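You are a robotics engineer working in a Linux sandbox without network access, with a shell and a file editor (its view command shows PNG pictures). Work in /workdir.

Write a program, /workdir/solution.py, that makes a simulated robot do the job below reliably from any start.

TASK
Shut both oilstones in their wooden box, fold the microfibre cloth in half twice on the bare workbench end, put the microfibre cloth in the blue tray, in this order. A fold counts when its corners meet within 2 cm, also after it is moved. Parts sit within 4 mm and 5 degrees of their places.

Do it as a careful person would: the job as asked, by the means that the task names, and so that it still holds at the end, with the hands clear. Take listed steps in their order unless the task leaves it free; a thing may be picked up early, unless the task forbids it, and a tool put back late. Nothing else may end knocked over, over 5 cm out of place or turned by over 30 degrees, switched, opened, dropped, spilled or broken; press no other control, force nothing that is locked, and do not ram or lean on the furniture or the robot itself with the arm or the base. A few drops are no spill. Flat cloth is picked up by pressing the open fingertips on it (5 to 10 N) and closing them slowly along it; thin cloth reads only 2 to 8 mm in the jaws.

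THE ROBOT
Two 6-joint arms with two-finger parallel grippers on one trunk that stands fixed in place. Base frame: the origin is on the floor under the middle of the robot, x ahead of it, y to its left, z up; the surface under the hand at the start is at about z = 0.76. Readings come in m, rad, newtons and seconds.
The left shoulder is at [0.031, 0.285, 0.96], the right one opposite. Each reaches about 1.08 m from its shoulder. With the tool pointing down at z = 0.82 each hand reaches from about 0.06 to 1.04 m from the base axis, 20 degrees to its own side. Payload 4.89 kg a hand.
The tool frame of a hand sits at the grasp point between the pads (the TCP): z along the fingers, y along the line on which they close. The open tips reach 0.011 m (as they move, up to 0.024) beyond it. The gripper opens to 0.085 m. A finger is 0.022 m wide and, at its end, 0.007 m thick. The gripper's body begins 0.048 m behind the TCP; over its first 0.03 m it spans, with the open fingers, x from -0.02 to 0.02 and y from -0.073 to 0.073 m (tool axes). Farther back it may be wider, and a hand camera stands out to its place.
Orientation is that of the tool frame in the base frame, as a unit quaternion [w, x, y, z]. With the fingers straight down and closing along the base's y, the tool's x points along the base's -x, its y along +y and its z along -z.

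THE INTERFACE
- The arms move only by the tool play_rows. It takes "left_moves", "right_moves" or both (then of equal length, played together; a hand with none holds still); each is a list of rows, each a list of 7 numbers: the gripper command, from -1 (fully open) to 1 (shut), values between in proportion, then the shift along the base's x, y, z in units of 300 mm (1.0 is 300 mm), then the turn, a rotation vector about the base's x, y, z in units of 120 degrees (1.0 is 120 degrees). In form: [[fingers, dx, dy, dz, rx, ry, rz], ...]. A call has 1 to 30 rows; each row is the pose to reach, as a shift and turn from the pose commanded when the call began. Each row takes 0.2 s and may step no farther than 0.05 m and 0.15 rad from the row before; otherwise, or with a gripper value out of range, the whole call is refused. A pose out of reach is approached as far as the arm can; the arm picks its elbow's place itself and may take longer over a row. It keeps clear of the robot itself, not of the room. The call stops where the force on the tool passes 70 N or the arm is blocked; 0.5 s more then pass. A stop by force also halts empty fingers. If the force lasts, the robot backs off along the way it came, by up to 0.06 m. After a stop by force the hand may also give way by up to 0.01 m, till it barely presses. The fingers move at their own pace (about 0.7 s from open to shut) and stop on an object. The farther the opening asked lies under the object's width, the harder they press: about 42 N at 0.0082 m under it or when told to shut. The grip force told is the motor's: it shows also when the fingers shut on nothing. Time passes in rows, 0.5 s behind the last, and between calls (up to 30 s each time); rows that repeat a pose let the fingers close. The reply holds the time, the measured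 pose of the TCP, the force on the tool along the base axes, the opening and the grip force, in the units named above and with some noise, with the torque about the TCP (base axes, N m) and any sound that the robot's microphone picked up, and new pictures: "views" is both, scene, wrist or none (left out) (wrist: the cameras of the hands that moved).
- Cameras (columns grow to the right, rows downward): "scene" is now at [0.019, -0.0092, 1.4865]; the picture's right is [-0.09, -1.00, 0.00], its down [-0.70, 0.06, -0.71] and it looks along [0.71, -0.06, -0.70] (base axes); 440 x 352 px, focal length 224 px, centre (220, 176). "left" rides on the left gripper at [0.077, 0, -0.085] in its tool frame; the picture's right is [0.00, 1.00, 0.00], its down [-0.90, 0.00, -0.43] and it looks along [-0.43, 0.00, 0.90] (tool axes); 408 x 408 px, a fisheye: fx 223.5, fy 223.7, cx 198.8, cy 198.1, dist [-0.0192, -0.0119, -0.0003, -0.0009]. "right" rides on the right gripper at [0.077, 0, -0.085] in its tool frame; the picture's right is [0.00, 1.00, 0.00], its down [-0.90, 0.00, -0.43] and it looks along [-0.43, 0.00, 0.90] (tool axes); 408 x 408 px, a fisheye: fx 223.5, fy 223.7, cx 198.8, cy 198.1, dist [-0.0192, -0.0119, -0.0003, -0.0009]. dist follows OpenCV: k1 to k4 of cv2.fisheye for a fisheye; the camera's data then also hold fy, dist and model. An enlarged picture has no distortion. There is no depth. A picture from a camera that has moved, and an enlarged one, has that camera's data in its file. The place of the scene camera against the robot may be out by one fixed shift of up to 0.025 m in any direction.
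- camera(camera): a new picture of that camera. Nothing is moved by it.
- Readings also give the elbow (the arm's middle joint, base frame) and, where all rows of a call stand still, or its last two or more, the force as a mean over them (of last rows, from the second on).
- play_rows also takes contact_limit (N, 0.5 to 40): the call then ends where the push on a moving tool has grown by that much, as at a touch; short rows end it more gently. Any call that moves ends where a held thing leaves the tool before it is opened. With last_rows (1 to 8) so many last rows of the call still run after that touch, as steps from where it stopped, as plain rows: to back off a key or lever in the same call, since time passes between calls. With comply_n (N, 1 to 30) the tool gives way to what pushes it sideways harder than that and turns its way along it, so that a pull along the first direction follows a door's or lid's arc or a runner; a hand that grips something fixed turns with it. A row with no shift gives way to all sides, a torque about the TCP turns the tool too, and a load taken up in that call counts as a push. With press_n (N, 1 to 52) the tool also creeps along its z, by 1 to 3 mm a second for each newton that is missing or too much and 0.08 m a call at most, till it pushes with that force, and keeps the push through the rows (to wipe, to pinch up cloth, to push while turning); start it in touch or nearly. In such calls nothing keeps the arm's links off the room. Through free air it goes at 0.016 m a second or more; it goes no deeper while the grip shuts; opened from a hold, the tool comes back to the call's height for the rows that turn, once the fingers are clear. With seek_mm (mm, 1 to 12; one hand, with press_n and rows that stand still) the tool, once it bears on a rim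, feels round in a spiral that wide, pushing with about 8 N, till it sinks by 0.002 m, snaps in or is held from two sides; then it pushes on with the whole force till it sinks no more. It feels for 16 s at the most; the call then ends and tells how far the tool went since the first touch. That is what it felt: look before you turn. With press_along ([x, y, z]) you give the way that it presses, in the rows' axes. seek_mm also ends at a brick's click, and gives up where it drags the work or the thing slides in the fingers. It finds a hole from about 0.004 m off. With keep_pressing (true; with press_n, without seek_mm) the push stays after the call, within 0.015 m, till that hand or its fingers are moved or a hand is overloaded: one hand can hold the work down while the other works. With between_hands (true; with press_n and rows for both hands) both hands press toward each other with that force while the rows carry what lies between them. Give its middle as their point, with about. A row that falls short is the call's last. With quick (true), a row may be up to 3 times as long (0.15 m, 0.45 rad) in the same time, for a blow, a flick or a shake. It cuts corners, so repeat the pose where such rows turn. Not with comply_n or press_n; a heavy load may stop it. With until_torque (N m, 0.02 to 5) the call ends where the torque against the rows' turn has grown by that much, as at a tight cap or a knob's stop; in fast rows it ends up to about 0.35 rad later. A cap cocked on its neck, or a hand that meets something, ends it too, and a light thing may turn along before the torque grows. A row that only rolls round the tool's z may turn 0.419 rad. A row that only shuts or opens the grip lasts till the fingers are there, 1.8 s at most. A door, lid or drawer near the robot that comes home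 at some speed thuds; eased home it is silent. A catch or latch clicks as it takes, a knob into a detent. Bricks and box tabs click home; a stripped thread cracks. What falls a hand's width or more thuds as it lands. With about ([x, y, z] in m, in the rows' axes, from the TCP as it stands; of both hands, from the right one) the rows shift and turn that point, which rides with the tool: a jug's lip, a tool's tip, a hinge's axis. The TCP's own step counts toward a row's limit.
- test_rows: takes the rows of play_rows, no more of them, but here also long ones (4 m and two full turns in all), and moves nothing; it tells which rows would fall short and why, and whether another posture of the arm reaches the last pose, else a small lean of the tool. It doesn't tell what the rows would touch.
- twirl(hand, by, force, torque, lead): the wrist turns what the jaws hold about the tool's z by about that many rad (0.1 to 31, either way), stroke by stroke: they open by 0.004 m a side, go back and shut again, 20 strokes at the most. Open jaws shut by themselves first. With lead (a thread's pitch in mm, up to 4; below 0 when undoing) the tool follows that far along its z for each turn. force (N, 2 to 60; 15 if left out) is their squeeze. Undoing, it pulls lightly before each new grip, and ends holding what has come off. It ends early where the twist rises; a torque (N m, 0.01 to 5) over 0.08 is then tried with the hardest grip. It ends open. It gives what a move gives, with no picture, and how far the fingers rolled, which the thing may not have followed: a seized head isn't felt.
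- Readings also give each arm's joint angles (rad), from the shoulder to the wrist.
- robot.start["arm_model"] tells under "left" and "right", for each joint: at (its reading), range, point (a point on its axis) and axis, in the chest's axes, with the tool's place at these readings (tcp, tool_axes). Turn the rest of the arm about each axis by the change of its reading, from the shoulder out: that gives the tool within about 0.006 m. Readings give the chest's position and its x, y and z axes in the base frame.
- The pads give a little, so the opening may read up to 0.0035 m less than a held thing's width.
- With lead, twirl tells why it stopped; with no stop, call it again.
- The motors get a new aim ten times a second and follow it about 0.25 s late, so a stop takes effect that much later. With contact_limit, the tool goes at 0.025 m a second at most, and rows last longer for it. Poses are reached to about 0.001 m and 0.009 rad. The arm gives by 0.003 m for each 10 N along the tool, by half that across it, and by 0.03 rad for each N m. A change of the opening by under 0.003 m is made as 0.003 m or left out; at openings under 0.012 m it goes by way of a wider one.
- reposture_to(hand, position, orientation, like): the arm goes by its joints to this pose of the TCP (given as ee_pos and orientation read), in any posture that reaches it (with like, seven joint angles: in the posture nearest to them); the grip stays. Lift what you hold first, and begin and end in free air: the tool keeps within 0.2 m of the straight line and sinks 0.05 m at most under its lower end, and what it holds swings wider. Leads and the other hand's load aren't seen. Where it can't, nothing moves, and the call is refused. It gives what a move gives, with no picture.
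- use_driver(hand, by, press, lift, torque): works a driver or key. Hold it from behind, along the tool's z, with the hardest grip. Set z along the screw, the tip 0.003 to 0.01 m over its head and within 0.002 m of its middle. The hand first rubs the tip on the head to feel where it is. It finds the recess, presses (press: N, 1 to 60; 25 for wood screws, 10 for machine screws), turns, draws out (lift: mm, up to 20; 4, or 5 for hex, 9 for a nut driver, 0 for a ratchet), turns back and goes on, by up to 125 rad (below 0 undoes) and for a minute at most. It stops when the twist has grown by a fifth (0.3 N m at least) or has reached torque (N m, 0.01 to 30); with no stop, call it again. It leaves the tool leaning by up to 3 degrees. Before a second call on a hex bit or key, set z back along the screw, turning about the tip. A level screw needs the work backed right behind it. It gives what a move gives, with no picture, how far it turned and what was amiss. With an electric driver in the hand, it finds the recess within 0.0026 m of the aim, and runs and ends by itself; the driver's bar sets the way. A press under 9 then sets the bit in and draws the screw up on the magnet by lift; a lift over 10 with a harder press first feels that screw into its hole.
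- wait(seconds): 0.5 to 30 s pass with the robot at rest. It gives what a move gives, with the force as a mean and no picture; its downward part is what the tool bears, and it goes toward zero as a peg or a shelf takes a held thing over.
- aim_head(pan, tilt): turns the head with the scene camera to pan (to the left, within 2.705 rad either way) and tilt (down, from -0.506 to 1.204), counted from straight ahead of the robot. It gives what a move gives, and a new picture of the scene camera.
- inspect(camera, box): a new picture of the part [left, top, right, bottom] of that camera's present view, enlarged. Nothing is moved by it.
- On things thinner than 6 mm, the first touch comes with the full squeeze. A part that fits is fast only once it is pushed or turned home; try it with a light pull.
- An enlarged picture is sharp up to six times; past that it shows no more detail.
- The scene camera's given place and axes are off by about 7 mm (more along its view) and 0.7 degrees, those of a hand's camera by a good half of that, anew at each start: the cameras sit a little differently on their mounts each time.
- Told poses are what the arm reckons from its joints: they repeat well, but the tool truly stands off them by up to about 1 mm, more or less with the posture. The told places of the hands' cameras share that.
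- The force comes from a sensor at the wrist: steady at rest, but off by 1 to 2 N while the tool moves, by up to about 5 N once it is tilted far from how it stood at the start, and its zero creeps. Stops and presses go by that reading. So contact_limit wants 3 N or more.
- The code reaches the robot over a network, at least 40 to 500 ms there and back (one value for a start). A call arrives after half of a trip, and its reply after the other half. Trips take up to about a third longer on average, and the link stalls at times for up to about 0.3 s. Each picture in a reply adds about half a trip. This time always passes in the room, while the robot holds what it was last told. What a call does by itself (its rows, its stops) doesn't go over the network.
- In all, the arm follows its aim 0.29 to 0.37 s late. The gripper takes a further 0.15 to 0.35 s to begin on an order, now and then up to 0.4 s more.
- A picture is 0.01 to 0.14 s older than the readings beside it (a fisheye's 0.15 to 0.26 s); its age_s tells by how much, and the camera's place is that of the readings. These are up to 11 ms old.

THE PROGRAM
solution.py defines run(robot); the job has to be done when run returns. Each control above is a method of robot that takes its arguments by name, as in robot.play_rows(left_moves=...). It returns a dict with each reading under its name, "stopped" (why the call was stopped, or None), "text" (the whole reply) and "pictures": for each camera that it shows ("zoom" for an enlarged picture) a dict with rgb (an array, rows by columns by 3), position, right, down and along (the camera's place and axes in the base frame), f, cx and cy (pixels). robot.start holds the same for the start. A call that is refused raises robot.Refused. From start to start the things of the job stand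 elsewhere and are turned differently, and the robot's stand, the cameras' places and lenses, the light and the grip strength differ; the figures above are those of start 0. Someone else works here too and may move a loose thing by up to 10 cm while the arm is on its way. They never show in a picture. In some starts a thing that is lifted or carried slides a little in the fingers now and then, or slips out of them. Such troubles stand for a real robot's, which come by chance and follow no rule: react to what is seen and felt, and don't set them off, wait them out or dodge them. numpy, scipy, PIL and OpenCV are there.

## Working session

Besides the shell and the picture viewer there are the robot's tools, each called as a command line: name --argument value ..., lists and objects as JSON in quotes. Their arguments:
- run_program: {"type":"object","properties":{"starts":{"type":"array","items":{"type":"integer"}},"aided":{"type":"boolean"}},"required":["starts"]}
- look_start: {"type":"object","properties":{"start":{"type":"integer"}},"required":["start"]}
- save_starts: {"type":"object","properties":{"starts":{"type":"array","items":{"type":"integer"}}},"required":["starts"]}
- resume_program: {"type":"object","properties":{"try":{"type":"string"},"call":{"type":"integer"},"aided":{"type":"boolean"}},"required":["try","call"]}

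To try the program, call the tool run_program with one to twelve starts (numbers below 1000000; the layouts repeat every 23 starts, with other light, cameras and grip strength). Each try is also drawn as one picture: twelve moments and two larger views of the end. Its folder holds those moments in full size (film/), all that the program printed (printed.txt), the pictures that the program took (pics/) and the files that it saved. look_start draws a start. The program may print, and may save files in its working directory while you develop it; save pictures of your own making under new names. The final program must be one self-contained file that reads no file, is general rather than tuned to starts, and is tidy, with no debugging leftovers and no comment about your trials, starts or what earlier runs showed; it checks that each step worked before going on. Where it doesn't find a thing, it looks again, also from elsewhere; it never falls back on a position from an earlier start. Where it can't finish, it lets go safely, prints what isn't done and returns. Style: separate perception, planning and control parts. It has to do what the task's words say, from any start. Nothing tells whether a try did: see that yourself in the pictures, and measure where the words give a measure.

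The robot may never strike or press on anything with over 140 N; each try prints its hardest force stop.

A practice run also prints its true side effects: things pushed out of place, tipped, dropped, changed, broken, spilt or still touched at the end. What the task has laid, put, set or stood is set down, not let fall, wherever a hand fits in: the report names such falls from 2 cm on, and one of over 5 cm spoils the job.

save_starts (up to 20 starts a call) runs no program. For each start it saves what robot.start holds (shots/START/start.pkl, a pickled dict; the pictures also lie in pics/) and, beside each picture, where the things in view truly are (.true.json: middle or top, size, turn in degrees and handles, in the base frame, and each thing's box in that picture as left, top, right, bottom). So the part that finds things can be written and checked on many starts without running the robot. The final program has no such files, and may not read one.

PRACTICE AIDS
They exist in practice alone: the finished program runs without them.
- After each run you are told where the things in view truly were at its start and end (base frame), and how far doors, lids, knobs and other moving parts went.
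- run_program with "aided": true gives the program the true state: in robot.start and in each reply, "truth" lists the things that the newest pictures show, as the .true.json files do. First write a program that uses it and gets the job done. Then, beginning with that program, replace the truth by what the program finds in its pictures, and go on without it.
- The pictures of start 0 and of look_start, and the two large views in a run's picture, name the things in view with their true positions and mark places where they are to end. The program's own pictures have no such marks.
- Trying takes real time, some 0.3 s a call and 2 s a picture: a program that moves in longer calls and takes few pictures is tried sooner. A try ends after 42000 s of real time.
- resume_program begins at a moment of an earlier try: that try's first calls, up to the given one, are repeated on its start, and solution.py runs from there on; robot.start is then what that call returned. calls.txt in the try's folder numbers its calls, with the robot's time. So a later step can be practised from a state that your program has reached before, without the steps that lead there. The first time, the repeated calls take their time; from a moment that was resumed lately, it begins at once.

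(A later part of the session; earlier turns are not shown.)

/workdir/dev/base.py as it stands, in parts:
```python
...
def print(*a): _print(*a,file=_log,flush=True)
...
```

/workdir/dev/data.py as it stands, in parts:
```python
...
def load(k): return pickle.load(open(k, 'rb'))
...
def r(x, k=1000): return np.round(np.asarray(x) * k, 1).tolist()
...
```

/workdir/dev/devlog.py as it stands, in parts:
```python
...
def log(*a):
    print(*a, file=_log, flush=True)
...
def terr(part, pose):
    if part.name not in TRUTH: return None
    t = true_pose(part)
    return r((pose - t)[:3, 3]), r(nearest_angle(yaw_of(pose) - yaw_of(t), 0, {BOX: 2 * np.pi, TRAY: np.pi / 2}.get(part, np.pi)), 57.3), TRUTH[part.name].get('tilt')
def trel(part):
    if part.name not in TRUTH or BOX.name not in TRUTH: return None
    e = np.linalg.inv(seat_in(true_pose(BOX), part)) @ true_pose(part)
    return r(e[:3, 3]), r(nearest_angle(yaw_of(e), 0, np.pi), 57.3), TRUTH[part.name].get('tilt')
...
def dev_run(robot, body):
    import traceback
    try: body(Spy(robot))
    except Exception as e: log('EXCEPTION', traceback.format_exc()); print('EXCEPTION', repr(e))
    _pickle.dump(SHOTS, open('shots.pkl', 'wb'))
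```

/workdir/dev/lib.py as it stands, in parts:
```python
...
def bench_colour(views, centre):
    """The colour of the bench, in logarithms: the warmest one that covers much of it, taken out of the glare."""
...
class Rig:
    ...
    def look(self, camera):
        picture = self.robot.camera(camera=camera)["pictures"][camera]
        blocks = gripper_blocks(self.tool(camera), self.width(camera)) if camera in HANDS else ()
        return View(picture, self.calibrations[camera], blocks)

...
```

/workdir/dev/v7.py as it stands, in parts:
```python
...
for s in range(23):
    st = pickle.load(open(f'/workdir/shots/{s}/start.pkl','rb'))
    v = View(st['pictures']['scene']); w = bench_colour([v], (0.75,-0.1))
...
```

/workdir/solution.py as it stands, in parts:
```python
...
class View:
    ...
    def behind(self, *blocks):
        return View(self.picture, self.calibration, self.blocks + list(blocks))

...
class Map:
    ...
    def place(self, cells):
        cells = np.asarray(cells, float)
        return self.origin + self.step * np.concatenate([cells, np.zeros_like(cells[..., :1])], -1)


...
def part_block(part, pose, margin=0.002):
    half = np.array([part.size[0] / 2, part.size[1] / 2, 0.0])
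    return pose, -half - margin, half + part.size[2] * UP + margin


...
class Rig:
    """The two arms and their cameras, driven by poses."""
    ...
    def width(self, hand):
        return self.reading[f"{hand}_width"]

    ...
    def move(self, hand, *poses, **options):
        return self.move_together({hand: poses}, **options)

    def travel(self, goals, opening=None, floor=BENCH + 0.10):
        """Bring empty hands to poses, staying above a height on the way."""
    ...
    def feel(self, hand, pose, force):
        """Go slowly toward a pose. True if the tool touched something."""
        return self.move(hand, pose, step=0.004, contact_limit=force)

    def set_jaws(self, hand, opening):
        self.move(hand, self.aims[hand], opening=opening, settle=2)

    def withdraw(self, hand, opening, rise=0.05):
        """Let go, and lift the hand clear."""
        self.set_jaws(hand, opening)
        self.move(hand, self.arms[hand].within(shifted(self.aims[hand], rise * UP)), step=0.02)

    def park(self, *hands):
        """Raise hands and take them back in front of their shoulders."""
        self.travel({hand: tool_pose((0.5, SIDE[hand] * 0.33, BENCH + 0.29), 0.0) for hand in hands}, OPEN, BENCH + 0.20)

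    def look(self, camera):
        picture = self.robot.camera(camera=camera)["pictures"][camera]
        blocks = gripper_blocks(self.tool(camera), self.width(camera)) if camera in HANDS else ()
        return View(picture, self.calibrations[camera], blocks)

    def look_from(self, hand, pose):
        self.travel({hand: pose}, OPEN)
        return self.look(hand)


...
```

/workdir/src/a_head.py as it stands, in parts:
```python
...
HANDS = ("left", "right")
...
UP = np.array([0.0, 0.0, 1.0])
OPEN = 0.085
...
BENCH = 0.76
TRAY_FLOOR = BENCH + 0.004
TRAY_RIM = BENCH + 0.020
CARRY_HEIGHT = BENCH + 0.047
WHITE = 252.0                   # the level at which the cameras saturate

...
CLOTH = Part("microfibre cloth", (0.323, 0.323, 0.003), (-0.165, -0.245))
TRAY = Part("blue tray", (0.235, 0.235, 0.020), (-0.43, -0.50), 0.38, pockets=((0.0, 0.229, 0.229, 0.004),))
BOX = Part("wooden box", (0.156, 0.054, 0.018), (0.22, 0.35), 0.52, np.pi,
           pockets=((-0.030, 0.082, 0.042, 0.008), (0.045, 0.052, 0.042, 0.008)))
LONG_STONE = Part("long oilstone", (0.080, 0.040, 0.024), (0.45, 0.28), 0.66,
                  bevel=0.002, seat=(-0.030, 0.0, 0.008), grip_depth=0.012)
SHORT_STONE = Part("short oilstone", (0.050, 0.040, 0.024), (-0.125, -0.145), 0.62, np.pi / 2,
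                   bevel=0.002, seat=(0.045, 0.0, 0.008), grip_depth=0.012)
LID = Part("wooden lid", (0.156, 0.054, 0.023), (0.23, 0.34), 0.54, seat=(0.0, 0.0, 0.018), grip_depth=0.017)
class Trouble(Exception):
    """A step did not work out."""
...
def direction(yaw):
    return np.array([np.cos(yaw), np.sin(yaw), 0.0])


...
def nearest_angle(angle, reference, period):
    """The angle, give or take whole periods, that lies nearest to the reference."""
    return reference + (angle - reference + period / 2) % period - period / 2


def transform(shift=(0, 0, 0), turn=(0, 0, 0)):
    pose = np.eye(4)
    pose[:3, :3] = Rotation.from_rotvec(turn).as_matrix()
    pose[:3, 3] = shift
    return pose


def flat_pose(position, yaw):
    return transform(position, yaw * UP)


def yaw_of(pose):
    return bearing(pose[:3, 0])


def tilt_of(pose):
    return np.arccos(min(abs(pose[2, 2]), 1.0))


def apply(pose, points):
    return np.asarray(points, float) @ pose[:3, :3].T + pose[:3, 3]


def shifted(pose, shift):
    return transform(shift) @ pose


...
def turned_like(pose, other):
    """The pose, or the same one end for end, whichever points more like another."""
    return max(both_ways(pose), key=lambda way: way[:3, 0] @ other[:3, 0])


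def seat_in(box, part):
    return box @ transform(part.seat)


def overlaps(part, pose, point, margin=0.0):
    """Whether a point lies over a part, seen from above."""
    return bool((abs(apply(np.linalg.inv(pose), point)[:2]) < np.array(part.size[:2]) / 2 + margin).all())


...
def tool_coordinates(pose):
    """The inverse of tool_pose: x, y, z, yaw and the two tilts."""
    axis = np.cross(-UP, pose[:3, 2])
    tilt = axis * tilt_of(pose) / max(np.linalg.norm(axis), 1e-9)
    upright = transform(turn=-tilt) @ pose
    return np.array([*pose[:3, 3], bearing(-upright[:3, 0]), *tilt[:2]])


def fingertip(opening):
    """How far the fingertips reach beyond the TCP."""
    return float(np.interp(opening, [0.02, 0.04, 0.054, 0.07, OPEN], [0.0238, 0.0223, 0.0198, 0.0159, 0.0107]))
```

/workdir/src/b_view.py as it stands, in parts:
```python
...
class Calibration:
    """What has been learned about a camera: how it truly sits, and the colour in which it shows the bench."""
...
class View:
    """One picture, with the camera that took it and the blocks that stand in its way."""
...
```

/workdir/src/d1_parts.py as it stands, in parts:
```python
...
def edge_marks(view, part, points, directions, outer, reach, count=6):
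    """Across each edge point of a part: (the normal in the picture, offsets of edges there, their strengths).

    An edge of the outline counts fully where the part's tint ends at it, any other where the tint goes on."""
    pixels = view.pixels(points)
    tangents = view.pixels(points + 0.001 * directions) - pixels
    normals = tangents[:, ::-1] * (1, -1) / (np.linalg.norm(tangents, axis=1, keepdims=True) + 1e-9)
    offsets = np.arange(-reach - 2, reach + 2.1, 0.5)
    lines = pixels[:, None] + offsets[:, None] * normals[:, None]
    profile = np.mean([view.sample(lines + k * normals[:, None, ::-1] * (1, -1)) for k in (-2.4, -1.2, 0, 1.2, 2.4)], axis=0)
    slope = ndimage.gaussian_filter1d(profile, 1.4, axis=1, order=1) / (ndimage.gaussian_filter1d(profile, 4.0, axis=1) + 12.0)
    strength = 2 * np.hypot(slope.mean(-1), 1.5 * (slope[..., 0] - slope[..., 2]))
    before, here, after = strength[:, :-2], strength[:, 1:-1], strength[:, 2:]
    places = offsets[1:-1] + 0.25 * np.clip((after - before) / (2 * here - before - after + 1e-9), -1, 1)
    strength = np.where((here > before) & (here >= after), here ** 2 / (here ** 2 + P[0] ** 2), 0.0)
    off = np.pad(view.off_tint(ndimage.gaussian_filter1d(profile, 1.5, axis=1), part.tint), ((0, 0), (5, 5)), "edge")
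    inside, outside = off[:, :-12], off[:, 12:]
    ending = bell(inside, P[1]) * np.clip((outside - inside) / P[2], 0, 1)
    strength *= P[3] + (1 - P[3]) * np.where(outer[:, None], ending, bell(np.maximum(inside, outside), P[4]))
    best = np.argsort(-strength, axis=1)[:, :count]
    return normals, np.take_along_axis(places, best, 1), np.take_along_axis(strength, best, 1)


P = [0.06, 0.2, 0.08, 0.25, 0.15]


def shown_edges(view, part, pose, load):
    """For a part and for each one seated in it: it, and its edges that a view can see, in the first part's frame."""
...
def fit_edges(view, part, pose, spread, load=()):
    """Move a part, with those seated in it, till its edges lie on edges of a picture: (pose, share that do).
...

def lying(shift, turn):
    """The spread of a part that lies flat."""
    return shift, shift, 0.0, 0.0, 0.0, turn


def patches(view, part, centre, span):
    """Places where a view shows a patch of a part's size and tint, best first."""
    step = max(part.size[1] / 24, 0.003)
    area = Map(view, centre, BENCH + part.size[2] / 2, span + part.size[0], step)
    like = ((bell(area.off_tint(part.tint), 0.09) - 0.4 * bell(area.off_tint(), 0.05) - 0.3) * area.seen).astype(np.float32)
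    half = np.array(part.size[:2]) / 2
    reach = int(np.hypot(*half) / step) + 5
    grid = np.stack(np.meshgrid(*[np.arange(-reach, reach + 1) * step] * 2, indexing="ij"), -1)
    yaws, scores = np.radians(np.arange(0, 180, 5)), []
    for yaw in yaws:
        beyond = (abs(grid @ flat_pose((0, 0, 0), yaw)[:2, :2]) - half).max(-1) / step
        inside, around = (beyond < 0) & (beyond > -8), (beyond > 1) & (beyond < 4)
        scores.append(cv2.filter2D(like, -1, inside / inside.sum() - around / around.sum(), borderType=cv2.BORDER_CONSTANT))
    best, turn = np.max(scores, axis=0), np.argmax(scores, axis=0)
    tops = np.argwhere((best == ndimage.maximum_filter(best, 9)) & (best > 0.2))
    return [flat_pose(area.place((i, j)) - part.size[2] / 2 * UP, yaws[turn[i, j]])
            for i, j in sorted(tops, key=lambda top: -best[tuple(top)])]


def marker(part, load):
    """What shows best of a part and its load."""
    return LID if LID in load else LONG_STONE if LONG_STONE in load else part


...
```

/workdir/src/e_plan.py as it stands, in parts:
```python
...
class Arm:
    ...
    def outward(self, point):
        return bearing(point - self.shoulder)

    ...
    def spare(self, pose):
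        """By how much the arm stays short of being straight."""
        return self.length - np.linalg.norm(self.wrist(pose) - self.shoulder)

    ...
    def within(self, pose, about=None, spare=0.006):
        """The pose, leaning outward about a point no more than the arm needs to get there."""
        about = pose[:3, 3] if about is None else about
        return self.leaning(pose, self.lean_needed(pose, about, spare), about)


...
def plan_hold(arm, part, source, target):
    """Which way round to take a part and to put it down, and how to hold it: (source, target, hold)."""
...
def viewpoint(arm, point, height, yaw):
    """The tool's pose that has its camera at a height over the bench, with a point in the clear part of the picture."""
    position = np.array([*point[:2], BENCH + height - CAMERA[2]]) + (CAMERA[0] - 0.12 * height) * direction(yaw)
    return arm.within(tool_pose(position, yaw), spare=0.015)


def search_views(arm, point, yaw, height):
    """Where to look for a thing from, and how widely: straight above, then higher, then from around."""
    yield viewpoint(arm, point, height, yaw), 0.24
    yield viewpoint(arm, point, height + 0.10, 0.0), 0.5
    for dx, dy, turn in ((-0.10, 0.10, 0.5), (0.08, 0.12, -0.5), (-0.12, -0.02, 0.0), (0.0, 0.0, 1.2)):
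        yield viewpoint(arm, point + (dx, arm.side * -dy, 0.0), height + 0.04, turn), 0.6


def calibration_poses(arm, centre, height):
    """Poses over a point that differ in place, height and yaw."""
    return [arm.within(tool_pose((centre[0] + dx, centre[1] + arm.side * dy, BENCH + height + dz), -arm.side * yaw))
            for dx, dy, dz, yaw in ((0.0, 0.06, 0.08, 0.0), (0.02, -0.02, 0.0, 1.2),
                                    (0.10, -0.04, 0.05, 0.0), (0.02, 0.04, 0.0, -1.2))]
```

```bash
cd /workdir && sed -i 's/^TRAY = Part.*/TRAY = Part("blue tray", (0.235, 0.235, 0.020), (-0.43, -0.50), 0.5, bevel=0.002)/' src/a_head.py && cd dev && cat > t_scene.py <<'E'
from data import *
import json
for s in range(23):
    d=pickle.load(open(f'/workdir/shots/{s}/start.pkl','rb')); T={}
    for c in ['scene','left','right']:
        for t in json.load(open(f'/workdir/shots/{s}/pics/000_{c}.true.json'))['things']: T[t['name']]=t
    mid=np.array([.72,-.05,BENCH]); v=View(d['pictures']['scene']); v=View(v.picture,Calibration(wood=bench_colour([v],mid)))
    o=f'{s} '
    for part in (TRAY,BOX,CLOTH):
        P=patches(v,part,mid,.8)
        o+=part.name[:6]+' '+str([int(1000*np.linalg.norm(p[:2,3]-T[part.name]['centre'][:2])) for p in P[:4]] if part.name in T else r([p[:2,3] for p in P[:2]]))+' '
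    print(o)
E
python t_scene.py; sed -i 's/^for part, want in .*/import sys\nALL=((TRAY,()), (BOX,()), (BOX,(LONG_STONE,)), (BOX,(LONG_STONE,SHORT_STONE)), (LONG_STONE,()), (SHORT_STONE,()), (LID,()))\nfor part, want in [ALL[int(k)] for k in sys.argv[1:]] or ALL:/' t_find.py; python t_find.py 0
```

```text
0 blue t [24, 89, 97, 130] wooden [235, 519, 469, 471] microf [30, 579, 455, 400] 
1 blue t [25, 469, 489, 527] wooden [355, 30, 335, 562] microf [13, 577, 403, 448] 
2 blue t [11, 438, 423, 491] wooden [19, 237, 36, 61] microf [13, 559, 460, 429] 
3 blue t [21, 174, 411, 514] wooden [212, 442, 502, 461] microf [31, 651, 368, 374] 
4 blue t [7, 565, 476, 485] wooden [19, 297, 439, 455] microf [9, 211, 513, 579] 
5 blue t [6, 562, 579, 484] wooden [19, 328, 287, 53] microf [18, 565, 502, 364] 
6 blue t [27, 477, 411, 483] wooden [260, 24, 45, 43] microf [25, 495, 149, 625] 
7 blue t [21, 566, 479, 460] wooden [28, 204, 78, 89] microf [28, 504, 165, 856] 
8 blue t [6, 510, 505, 72] wooden [318, 16, 8, 63] microf [7, 594, 133, 481] 
9 blue t [34, 541, 440, 454] wooden [29, 249, 46, 199] microf [35, 508, 275, 734] 
10 blue t [16, 457, 545, 447] wooden [268, 14, 62, 61] microf [25, 556, 633, 431] 
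11 blue t [6, 467, 440, 473] wooden [11, 293, 488, 437] microf [16, 528, 488, 500] 
12 blue t [32, 516, 94, 162] wooden [305, 434, 486, 372] microf [31, 401, 561, 384] 
13 blue t [29, 415, 491] wooden [32, 244, 304, 546] microf [37, 505, 461, 238] 
14 blue t [44, 576, 139, 636] wooden [40, 196, 99, 149] microf [24, 566, 498, 222] 
15 blue t [33, 94, 533, 532] wooden [262, 50, 390, 410] microf [31, 597, 470, 543] 
16 blue t [[907.5, -430.4], [750.8, 108.1]] wooden [12, 256, 619, 421] microf [31, 504, 250, 703] 
17 blue t [24, 463, 542, 468] wooden [274, 36, 24, 232] microf [34, 553, 449, 657] 
18 blue t [26, 53, 517, 175] wooden [331, 31, 373, 542] microf [25, 547, 492, 211] 
19 blue t [11, 499, 472, 817] wooden [22, 226, 7, 42] microf [19, 125, 213, 571] 
20 blue t [14, 508, 521, 556] wooden [13, 307, 53, 278] microf [6, 588, 484, 510] 
21 blue t [17, 444, 512, 441] wooden [30, 237, 417, 86] microf [18, 507, 401, 587] 
22 blue t [16, 564, 577, 62] wooden [245, 23, 440, 454] microf [22, 600, 523, 410] 
  miss blue tray 014_start0 32 [(0.52, 3.4), (0.51, 96.7)]
  miss blue tray 014_start0 49 [(0.53, 3.2), (0.53, 96.8)]
blue tray 0 25 11
[[0.51, 0.52, 0.59, 0.77], [0.63, 0.86, 2.56, 4.93], [0.0, 0.03, 0.58, 0.77]]
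bad [[0.53, 96.81, 1.53], [0.51, 96.74, 1.62], [0.43, 343.56, 3.05], [0.4, 65.78, 0.55], [0.32, 95.06, 1.89], [0.24, 54.4, 0.54]]
0.07750998497009277
```

```bash
cd /workdir && python - <<'E'
s=open('src/a_head.py').read()
s=s.replace('(-0.43, -0.50), 0.5, bevel','(-0.43, -0.50), 0.45, bevel')
open('src/a_head.py','w').write(s)

s=open('src/d1_parts.py').read()
s=s.replace('P[0] ** 2','0.06 ** 2').replace('P[1]','0.2').replace('P[2]','0.08').replace('P[3] + (1 - P[3])','0.25 + 0.75').replace('P[4]','0.15')
s=s.replace('''P = [0.06, 0.2, 0.08, 0.25, 0.15]


''','')
old=s[s.index('def marker'):]
new='''def fit_lying(view, part, guess, load=()):
    return fit_edges(view, part, guess, (0.006, 0.006, 0.0, 0.0, 0.0, 0.012 / part.size[0]), load)


def fit_leaning(view, part, guess):
    """Fit a part that may have come to rest on something."""
    spread = (0.006, 0.006, 0.005, 0.12, 0.012 / part.size[0], 0.012 / part.size[0])
    return fit_edges(view, part, fit_edges(view, part, shifted(guess, 0.008 * UP), spread)[0], np.array(spread) / 2)


def fit_held(view, part, guess):
    """Fit a part in the fingers, where it may have slid or swung."""
    return fit_edges(view, part, guess, (0.004, 0.0005, 0.005, 0.003, 0.08, 0.003))


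def guesses(view, part, centre, span, load=()):
    """Poses on the bench, in a square about a centre, at which a view may show a part with its load."""
    marker = LID if LID in load else LONG_STONE if LONG_STONE in load else part
    offset = np.eye(4) if marker is part else transform((-marker.seat[0], 0.0, 0.0))
    return [pose @ transform(turn=turn * UP) @ offset
            for pose in patches(view, marker, centre, span)[:4] for turn in {0.0, part.mistakable}]


'''
s=s.replace(old,new)
old=s[s.index('def lying('):s.index('def patches')]
s=s.replace(old,'')
open('src/d1_parts.py','w').write(s)

s=open('src/e_plan.py').read()
old=s[s.index('def search_views'):s.index('def calibration_poses')]
new='''def search_views(arm, point, yaw, height):
    """Where to look for a thing from, and how widely: straight above, then higher, then from around."""
    yield viewpoint(arm, point, height, yaw), 1.5 * height
    yield viewpoint(arm, point, height + 0.10, 0.0), 0.6
    for dx, dy, turn in ((-0.10, 0.10, 0.5), (0.08, 0.12, -0.5), (-0.12, 0.0, 0.0), (0.0, 0.0, 1.2)):
        yield viewpoint(arm, point + (dx, -arm.side * dy, 0.0), height + 0.04, -arm.side * turn), 0.7


'''
s=s.replace(old,new)
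open('src/e_plan.py','w').write(s)
E
cat > src/g_job.py <<'E'
# ================================================================ the job

class Workbench:
    """What is known of the things on the bench, and how to find out."""

    def __init__(self, rig):
        self.rig = rig
        self.poses = {}
        self.load = ()      # the parts that are seated in the box

    def floor(self, part, point):
        """The height of what lies under a part at a point."""
        if part not in (TRAY, BOX):
            if overlaps(BOX, self.poses[BOX], point):
                return BENCH + (STACK if self.load and part is LID else BOX.size[2])
            if overlaps(TRAY, self.poses[TRAY], point):
                return TRAY_FLOOR
        return BENCH

    def overview(self):
        """Find the tray and the cloth roughly with the head's camera, turning it if need be."""
        ahead = np.array([0.72, -0.05, BENCH])
        for aim in (None, (0.0, 0.75), (-0.4, 0.7), (0.4, 0.7)):
            if aim:
                self.rig.park(*HANDS)
                self.rig.robot.aim_head(pan=aim[0], tilt=aim[1])
            view = self.rig.look("scene")
            view = View(view.picture, Calibration(wood=bench_colour([view], ahead)))
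            trays, cloths = patches(view, TRAY, ahead, 0.8), patches(view, CLOTH, ahead, 0.6)
            if trays and cloths:
                return trays[0], cloths[0]
        raise Trouble("the tray and the cloth are not to be seen")

    def survey(self):
        """Learn where things are, and how the right hand's camera sits."""
        self.poses[TRAY], self.poses[CLOTH] = self.overview()
        self.rig.park("left")
        self.calibrate("right")
        self.poses[BOX] = flat_pose(self.between() + (0.10, 0.0, 0.0), 0.0)
        self.locate(BOX, 0.33)
        self.locate(BOX)
        self.poses.update({part: self.poses[TRAY] for part in (LONG_STONE, SHORT_STONE, LID)})

    def between(self):
        """A point of the bench between the tray and the cloth."""
        return 0.55 * self.poses[TRAY][:3, 3] + 0.45 * self.poses[CLOTH][:3, 3]

    def calibrate(self, hand):
        views = []
        for back in (0.05, 0.10):
            views += [self.rig.look_from(hand, pose)
                      for pose in calibration_poses(self.rig.arms[hand], self.between() - (back, 0.0, 0.0))]
            calibration = calibrate(views)
            if calibration:
                self.rig.calibrations[hand] = calibration
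                log('cal', hand, r(calibration.mount), np.round(-np.diff(calibration.wood), 2))
                return
        raise Trouble(f"the bench shows too little grain to check the {hand} camera by")

    def spot(self, view, part, span=0.24, leaning=False):
        """Look for a part in a view, at its last place and around it. True if it is there."""
        last, load = self.poses[part], self.load if part is BOX else ()
        starts = [flat_pose((*pose[:2, 3], self.floor(part, pose[:3, 3])), yaw_of(pose))
                  for pose in (last, *guesses(view, part, last[:3, 3], span, load))
                  if not load or pose[:3, 0] @ last[:3, 0] > 0]
        pose, share = max((fit_lying(view, part, start, load) for start in starts), key=lambda fit: fit[1])
        if leaning:
            other, more = max((fit_leaning(view, part, start) for start in (last, *starts)), key=lambda fit: fit[1])
            log('   leaning', round(share, 2), round(more, 2), r(tilt_of(other), 57.3))
            if more > max(share, part.evidence) + 0.08:
                pose, share = other, more
        log('spot', part.name, round(share, 2), r(pose[:3, 3]), r(yaw_of(pose), 57.3), 'moved', r(np.linalg.norm((pose - last)[:2, 3])), 'ERR', terr(part, pose), '' if share > part.evidence else 'MISS')
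        if share > part.evidence:
            self.poses[part] = pose
        return share > part.evidence

    def locate(self, part, height=0.20, leaning=False):
        """Go and find a part, from several sides if need be. Gives the view that shows it."""
        arm, point = self.rig.arms["right"], self.poses[part][:3, 3]
        yaw = nearest_angle(yaw_of(self.poses[part]), arm.outward(point), np.pi) if part is BOX else 0.0
        for pose, span in search_views(arm, point, yaw, height):
            view = self.rig.look_from("right", pose)
            if self.spot(view, part, span, leaning):
                return view
        raise Trouble(f"the {part.name} is not to be seen")


class Packing:
    """The right hand puts the stones in the box and the lid on it."""
    hand = "right"

    def __init__(self, rig, bench):
        self.rig, self.bench, self.arm = rig, bench, rig.arms[self.hand]
        self.homes = {}     # where each part lay at first, in the frame of the tray

    def run(self):
        for part in (LONG_STONE, SHORT_STONE, LID):
            self.pack(part)

    def pack(self, part):
        trouble = None
        for attempt in range(6):
            try:
                self.bring(part, attempt)
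                if self.is_seated(part):
                    return
            except Trouble as latest:
                trouble = latest
                log('TROUBLE', trouble)
        raise trouble or Trouble(f"the {part.name} does not stay in its place")

    def bring(self, part, attempt):
        seat, hold = self.take(part, attempt)
        try:
            self.put_in(part, seat, hold)
        except Trouble:
            if self.holds(part):
                self.put_back(part, hold)
            raise
        finally:
            self.bench.poses[part] = self.rig.tool(self.hand) @ np.linalg.inv(hold)
            self.rig.withdraw(self.hand, part.size[1] + 0.014)

    def holds(self, part):
        return abs(self.rig.width(self.hand) - part.size[1]) < 0.005

    def carry(self, part, *poses, step=0.025):
        stopped = self.rig.move(self.hand, *poses, step=step, settle=1)
        if stopped or not self.holds(part):
            raise Trouble(f"the {part.name} was lost or held up on its way")

    def over(self, pose, hold):
        """The tool's pose that holds a part level over a pose, just clear of all else on the bench."""
        level = flat_pose((*pose[:2, 3], max(CARRY_HEIGHT, pose[2, 3] + 0.02)), yaw_of(pose))
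        return self.arm.within(level @ hold)

    def lift(self, part, hold):
        tool = self.rig.aims[self.hand]
        rise = max(CARRY_HEIGHT - (tool @ np.linalg.inv(hold))[2, 3], 0.0)
        self.carry(part, self.arm.within(shifted(tool, rise * UP)), step=0.012)

    def approach(self, part, leaning):
        """Find a part, and stand over it with open fingers: (its pose, its seat, the hold)."""
        rig, bench = self.rig, self.bench
        if not bench.spot(bench.locate(TRAY, 0.28), part, 0.3, leaning):
            bench.locate(part, 0.22, leaning)
        for _ in range(5):
            source, seat, hold = plan_hold(self.arm, part, bench.poses[part], seat_in(bench.poses[BOX], part))
            rig.travel({self.hand: self.arm.within(shifted(source @ hold, 0.045 * UP))}, OPEN)
            if not bench.spot(rig.look(self.hand), part, 0.24, leaning):
                bench.locate(part, 0.22, leaning)
            elif np.linalg.norm((bench.poses[part] - source)[:3, 3]) < 0.012:
                return turned_like(bench.poses[part], source), seat, hold
            bench.locate(TRAY, 0.28)
        raise Trouble(f"the {part.name} does not stay in one place")

    def take(self, part, attempt):
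        """Grip a part where it lies: (its seat, the hold)."""
        rig = self.rig
        source, seat, hold = self.approach(part, attempt > 0)
        self.homes.setdefault(part, np.linalg.inv(self.bench.poses[TRAY]) @ source)
        log('take', part.name, 'lean', r(tilt_of(hold), 57.3), 'yaws', r([yaw_of(source), yaw_of(seat)], 57.3), 'spare', r(self.arm.spare(seat @ hold)))
        grip, opening = self.arm.within(source @ hold, spare=0.002), part.size[1] + (0.02, 0.01)[attempt % 2]
        rig.move(self.hand, shifted(grip, 0.025 * UP), opening=opening, settle=1)
        rig.feel(self.hand, grip, 6)
        if rig.tool(self.hand)[2, 3] - grip[2, 3] < 0.006:
            rig.set_jaws(self.hand, 0.0)
            if self.holds(part):
                return seat, np.linalg.inv(source) @ rig.tool(self.hand)
        rig.withdraw(self.hand, opening)
        raise Trouble(f"the fingers did not get hold of the {part.name}")

    def take_aim(self, part, seat, hold):
        """Hold a part beside the box and measure both in one picture: (seat, hold)."""
        rig, bench = self.rig, self.bench
        misses = 0
        for _ in range(8):
            box = turned_like(bench.poses[BOX], seat)
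            near = -np.sign(box[:3, 1] @ direction(self.arm.outward(box[:3, 3])))
            along, aside = ((0.015, 0.075), (0.015, -0.075), (0.09, 0.04), (-0.06, -0.04))[misses % 4]
            self.carry(part, self.over(box @ transform((along, near * aside, 0.0)), hold))
            view, tool = rig.look(self.hand), rig.tool(self.hand)
            held, share = fit_held(view, part, tool @ np.linalg.inv(hold))
            log('   held', round(share, 2), r((hold @ np.linalg.inv(tool) @ held)[:3, 3]), r(Rotation.from_matrix((hold @ np.linalg.inv(tool) @ held)[:3, :3]).as_rotvec(), 57.3), 'ERR', terr(part, held))
            if share < 0.4:
                raise Trouble(f"the {part.name} does not sit right in the fingers")
            hold = np.linalg.inv(held) @ tool
            if not bench.spot(view.behind(part_block(part, held)), BOX, 0.3):
                misses += 1
            elif np.linalg.norm((turned_like(bench.poses[BOX], box) - box)[:2, [0, 3]] * (0.1, 1.0)) < 0.015:
                return turned_like(seat_in(bench.poses[BOX], part), seat), hold
            else:
                misses = 0
        raise Trouble("the box is not where it was")

    def put_in(self, part, seat, hold):
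        """Lower a part into its seat by feel, aiming anew if it meets the rim."""
        rig = self.rig
        for _ in range(4):
            self.lift(part, hold)
            seat, hold = self.take_aim(part, seat, hold)
            start = self.arm.within(shifted(seat @ hold, 0.019 * UP), about=seat[:3, 3] + 0.012 * UP, spare=0.002)
            tips = apply(seat @ hold, fingertip(part.size[1]) * UP)
            if tilt_of(start @ np.linalg.inv(hold)) > 0.07 or tips[2] < BENCH + BOX.size[2] - 0.002:
                raise Trouble(f"the {part.name} cannot go in the way it is held")
            self.carry(part, self.over(seat, hold), start, step=0.015)
            log('  over', r(tool_coordinates(rig.tool(self.hand)) - tool_coordinates(start)), 'extra tilt', r(tilt_of(start @ np.linalg.inv(hold)), 57.3), 'TRUE', trel(part))
            for force in (5, 8, 12):
                touched = rig.feel(self.hand, shifted(start, -0.024 * UP), force)
                gap = rig.tool(self.hand)[2, 3] - start[2, 3] + 0.019
                log('  down', force, touched, r(gap))
                if not self.holds(part):
                    raise Trouble(f"the {part.name} slipped out of the fingers")
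                if touched and abs(gap) < 0.0035:
                    return
                if not touched:
                    break
        raise Trouble(f"the {part.name} does not go home")

    def put_back(self, part, hold):
        home = turned_like(self.bench.poses[TRAY] @ self.homes[part], self.rig.tool(self.hand) @ np.linalg.inv(hold))
        self.lift(part, hold)
        self.carry(part, self.over(home, hold))
        self.rig.feel(self.hand, self.arm.within(shifted(home @ hold, -0.015 * UP), spare=0.002), 5)

    def is_seated(self, part):
        """Look whether a part sits in its place."""
        bench = self.bench
        box, load = bench.poses[BOX], (LID,) if part is LID else (*bench.load, part)
        yaw = nearest_angle(yaw_of(box), self.arm.outward(box[:3, 3]), np.pi)
        for turn in (0.6, -0.6):
            view = self.rig.look_from(self.hand, viewpoint(self.arm, box[:3, 3], 0.20, yaw + turn))
            box, share = fit_lying(view, BOX, box, load)
            pose, own = fit_edges(view, part, seat_in(box, part), (0.003, 0.003, 0.003, 0.05, 0.05, 0.03))
            off = np.linalg.inv(seat_in(box, part)) @ pose
            log('check', part.name, round(share, 2), round(own, 2), r(off[:3, 3]), r(Rotation.from_matrix(off[:3, :3]).as_rotvec(), 57.3), 'TRUE', trel(part))
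            if min(share, own) > 0.35 and abs(off[:3, 3]).max() < 0.004 and Rotation.from_matrix(off[:3, :3]).magnitude() < 0.087:
                bench.poses[BOX], bench.load = box, load
                return True
        return False


E
python - <<'E'
s=open('/workdir/src/a_head.py').read()
s=s.replace('CARRY_HEIGHT = BENCH + 0.047\n','STACK = 0.032                   # the height of the box with the stones in it\nCARRY_HEIGHT = BENCH + 0.047\n')
open('/workdir/src/a_head.py','w').write(s)
s=open('/workdir/src/e_plan.py').read()
s=s.replace('def calibration_poses(arm, centre, height):','def calibration_poses(arm, centre):').replace('BENCH + height + dz','BENCH + 0.16 + dz')
open('/workdir/src/e_plan.py','w').write(s)
E
cat > dev/box.py <<'E'
def run(robot):
    def body(robot):
        rig = Rig(robot); bench = Workbench(rig)
        bench.survey(); Packing(rig, bench).run(); log('DONE', rig.reading['time_s'])
        rig.park('right'); bench.calibrate('left')
        for h in (0.40, 0.34):
            rig.look_from('left', viewpoint(rig.arms['left'], bench.poses[CLOTH][:3, 3], h, 0.0))
    dev_run(robot, body)
E
cat src/*.py dev/devlog.py dev/box.py > solution.py; python -c "import solution"; rm -f log.txt
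```

```text
(no output)
```

run_program --starts '[0,12,16,3]' --aided true

```text
start 0: the program ran to its end; ended at 316 s after 150 calls; force stops 0; side effects: none; picture: runs/015_start0/film.png
truly, at the start (base frame, m): wooden box middle [0.885, -0.12, 0.769], turned 80.0 degrees; long oilstone middle [0.643, -0.265, 0.776], turned -89.0 degrees; short oilstone middle [0.644, -0.368, 0.776], turned -89.0 degrees; wooden lid middle [0.743, -0.312, 0.775], turned -93.0 degrees; microfibre cloth middle [0.773, 0.162, 0.763], its own corners [[0.605, 0.329, 0.763], [0.608, 0.005, 0.764], [0.931, 0.002, 0.763], [0.927, 0.325, 0.765]], 100% lying open; bare workbench end top [0.71, -0.04, 0.76], turned -90.0 degrees; hone tray top [0.693, -0.316, 0.764], turned -91.0 degrees; blue tray middle [0.693, -0.316, 0.77], turned -91.0 degrees
truly, at the end (base frame, m): wooden box middle [0.885, -0.12, 0.769], turned 80.0 degrees; long oilstone middle [0.881, -0.149, 0.78], turned -100.0 degrees; short oilstone middle [0.746, -0.371, 0.799], turned -179.0 degrees; wooden lid middle [0.743, -0.312, 0.775], turned -93.0 degrees; microfibre cloth middle [0.773, 0.162, 0.763], its own corners [[0.605, 0.329, 0.763], [0.608, 0.005, 0.764], [0.931, 0.002, 0.763], [0.927, 0.325, 0.765]], 100% lying open; bare workbench end top [0.71, -0.04, 0.76], turned -90.0 degrees; hone tray top [0.693, -0.316, 0.764], turned -91.0 degrees; blue tray middle [0.693, -0.316, 0.77], turned -91.0 degrees; charger clip jaw middle [0.81, 0.419, 0.772], turned to -0.0 degrees (shut 0.0, open 22.0); charger clip middle [0.811, 0.417, 0.766], turned -80.0 degrees; charger lead middle [0.782, 0.533, 0.786]
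truly, parts that move: charger clip jaw turns from 0 (shut) to 22 (open) degrees: -0 at the start, -0 to -0 on the way, -0 at the end
EXCEPTION Trouble('the short oilstone does not sit right in the fingers')

start 12: the program ran to its end; ended at 133 s after 76 calls; force stops 0; side effects: none; picture: runs/015_start12/film.png
truly, at the start (base frame, m): wooden box middle [0.897, -0.137, 0.769], turned -12.0 degrees; long oilstone middle [0.875, -0.343, 0.776], turned -168.0 degrees; short oilstone middle [0.774, -0.363, 0.776], turned -168.0 degrees; wooden lid middle [0.848, -0.45, 0.775], turned -172.0 degrees; microfibre cloth middle [0.805, 0.072, 0.763], its own corners [[0.63, 0.232, 0.763], [0.647, -0.091, 0.764], [0.97, -0.081, 0.763], [0.953, 0.241, 0.765]], 100% lying open; bare workbench end top [0.76, -0.14, 0.76], turned -90.0 degrees; hone tray top [0.835, -0.401, 0.764], turned -170.0 degrees; charger clip jaw middle [0.86, 0.32, 0.772], turned to -0.0 degrees (shut 0.0, open 22.0); blue tray middle [0.835, -0.401, 0.77], turned -170.0 degrees; charger clip middle [0.861, 0.317, 0.766], turned -80.0 degrees; charger lead middle [0.832, 0.433, 0.786]
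truly, at the end (base frame, m): wooden box middle [0.898, -0.137, 0.769], turned -12.0 degrees; wooden lid middle [0.899, -0.137, 0.789], turned 167.0 degrees; microfibre cloth middle [0.805, 0.072, 0.763], its own corners [[0.63, 0.232, 0.763], [0.647, -0.091, 0.764], [0.97, -0.081, 0.763], [0.953, 0.241, 0.765]], 100% lying open; bare workbench end top [0.76, -0.14, 0.76], turned -90.0 degrees; hone tray top [0.835, -0.401, 0.764], turned -170.0 degrees; charger clip jaw middle [0.86, 0.32, 0.772], turned to -0.0 degrees (shut 0.0, open 22.0); charger clip middle [0.861, 0.317, 0.766], turned -80.0 degrees; old battery charger middle [0.948, 0.425, 0.827], turned -80.0 degrees; charger lead middle [0.832, 0.433, 0.786]; blue tray middle [0.835, -0.401, 0.77], turned -170.0 degrees
truly, parts that move: charger clip jaw turns from 0 (shut) to 22 (open) degrees: -0 at the start, -0 to -0 on the way, -0 at the end

start 16: the program ran to its end; ended at 285 s after 149 calls; force stops 0; side effects: none; picture: runs/015_start16/film.png
truly, at the start (base frame, m): wooden box middle [0.935, -0.193, 0.769], turned -68.0 degrees; long oilstone middle [0.944, -0.47, 0.776], turned 93.0 degrees; short oilstone middle [0.94, -0.368, 0.776], turned 93.0 degrees; wooden lid middle [0.843, -0.428, 0.775], turned 89.0 degrees; microfibre cloth middle [0.796, 0.084, 0.763], its own corners [[0.617, 0.239, 0.763], [0.642, -0.084, 0.764], [0.965, -0.064, 0.763], [0.939, 0.257, 0.765]], 100% lying open; bare workbench end top [0.81, -0.14, 0.76], turned -90.0 degrees; hone tray top [0.893, -0.422, 0.764], turned 91.0 degrees
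truly, at the end (base frame, m): wooden box middle [0.935, -0.193, 0.769], turned -68.0 degrees; long oilstone middle [0.923, -0.166, 0.78], turned 113.0 degrees; short oilstone middle [0.94, -0.368, 0.776], turned 93.0 degrees; wooden lid middle [0.843, -0.428, 0.775], turned 89.0 degrees; microfibre cloth middle [0.796, 0.084, 0.763], its own corners [[0.617, 0.239, 0.763], [0.642, -0.084, 0.764], [0.965, -0.064, 0.763], [0.939, 0.257, 0.765]], 100% lying open; bare workbench end top [0.81, -0.14, 0.76], turned -90.0 degrees; hone tray top [0.893, -0.422, 0.764], turned 91.0 degrees; blue tray middle [0.893, -0.422, 0.77], turned 91.0 degrees
EXCEPTION Trouble('the long oilstone does not stay in one place')

start 3: the program ran to its end; ended at 152 s after 75 calls; force stops 0; side effects: none; picture: runs/015_start3/film.png
truly, at the start (base frame, m): wooden box middle [0.828, -0.281, 0.769], turned -92.0 degrees; long oilstone middle [0.664, -0.276, 0.776], turned 171.0 degrees; short oilstone middle [0.563, -0.259, 0.776], turned 171.0 degrees; wooden lid middle [0.601, -0.366, 0.775], turned 167.0 degrees; microfibre cloth middle [0.664, 0.077, 0.763], its own corners [[0.493, 0.241, 0.763], [0.502, -0.082, 0.764], [0.825, -0.08, 0.763], [0.816, 0.243, 0.765]], 100% lying open; bare workbench end top [0.66, -0.09, 0.76], turned -90.0 degrees; hone tray top [0.606, -0.316, 0.764], turned 169.0 degrees; blue tray middle [0.606, -0.316, 0.77], turned 169.0 degrees; charger clip jaw middle [0.76, 0.369, 0.772], turned to -0.0 degrees (shut 0.0, open 22.0); charger clip middle [0.761, 0.367, 0.766], turned -80.0 degrees; charger lead middle [0.732, 0.483, 0.786]; old battery charger middle [0.848, 0.474, 0.827], turned -80.0 degrees
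truly, at the end (base frame, m): wooden box middle [0.828, -0.281, 0.769], turned -92.0 degrees; wooden lid middle [0.83, -0.28, 0.789], turned -92.0 degrees; microfibre cloth middle [0.664, 0.077, 0.763], its own corners [[0.493, 0.241, 0.763], [0.502, -0.082, 0.764], [0.825, -0.08, 0.763], [0.816, 0.243, 0.765]], 100% lying open; bare workbench end top [0.66, -0.09, 0.76], turned -90.0 degrees; hone tray top [0.606, -0.316, 0.764], turned 169.0 degrees; blue tray middle [0.606, -0.316, 0.77], turned 169.0 degrees; charger clip jaw middle [0.76, 0.369, 0.772], turned to -0.0 degrees (shut 0.0, open 22.0); charger clip middle [0.761, 0.367, 0.766], turned -80.0 degrees; old battery charger middle [0.848, 0.474, 0.827], turned -80.0 degrees; charger lead middle [0.732, 0.483, 0.786]
truly, parts that move: charger clip jaw turns from 0 (shut) to 22 (open) degrees: -0 at the start, -0 to -0 on the way, -0 at the end
```

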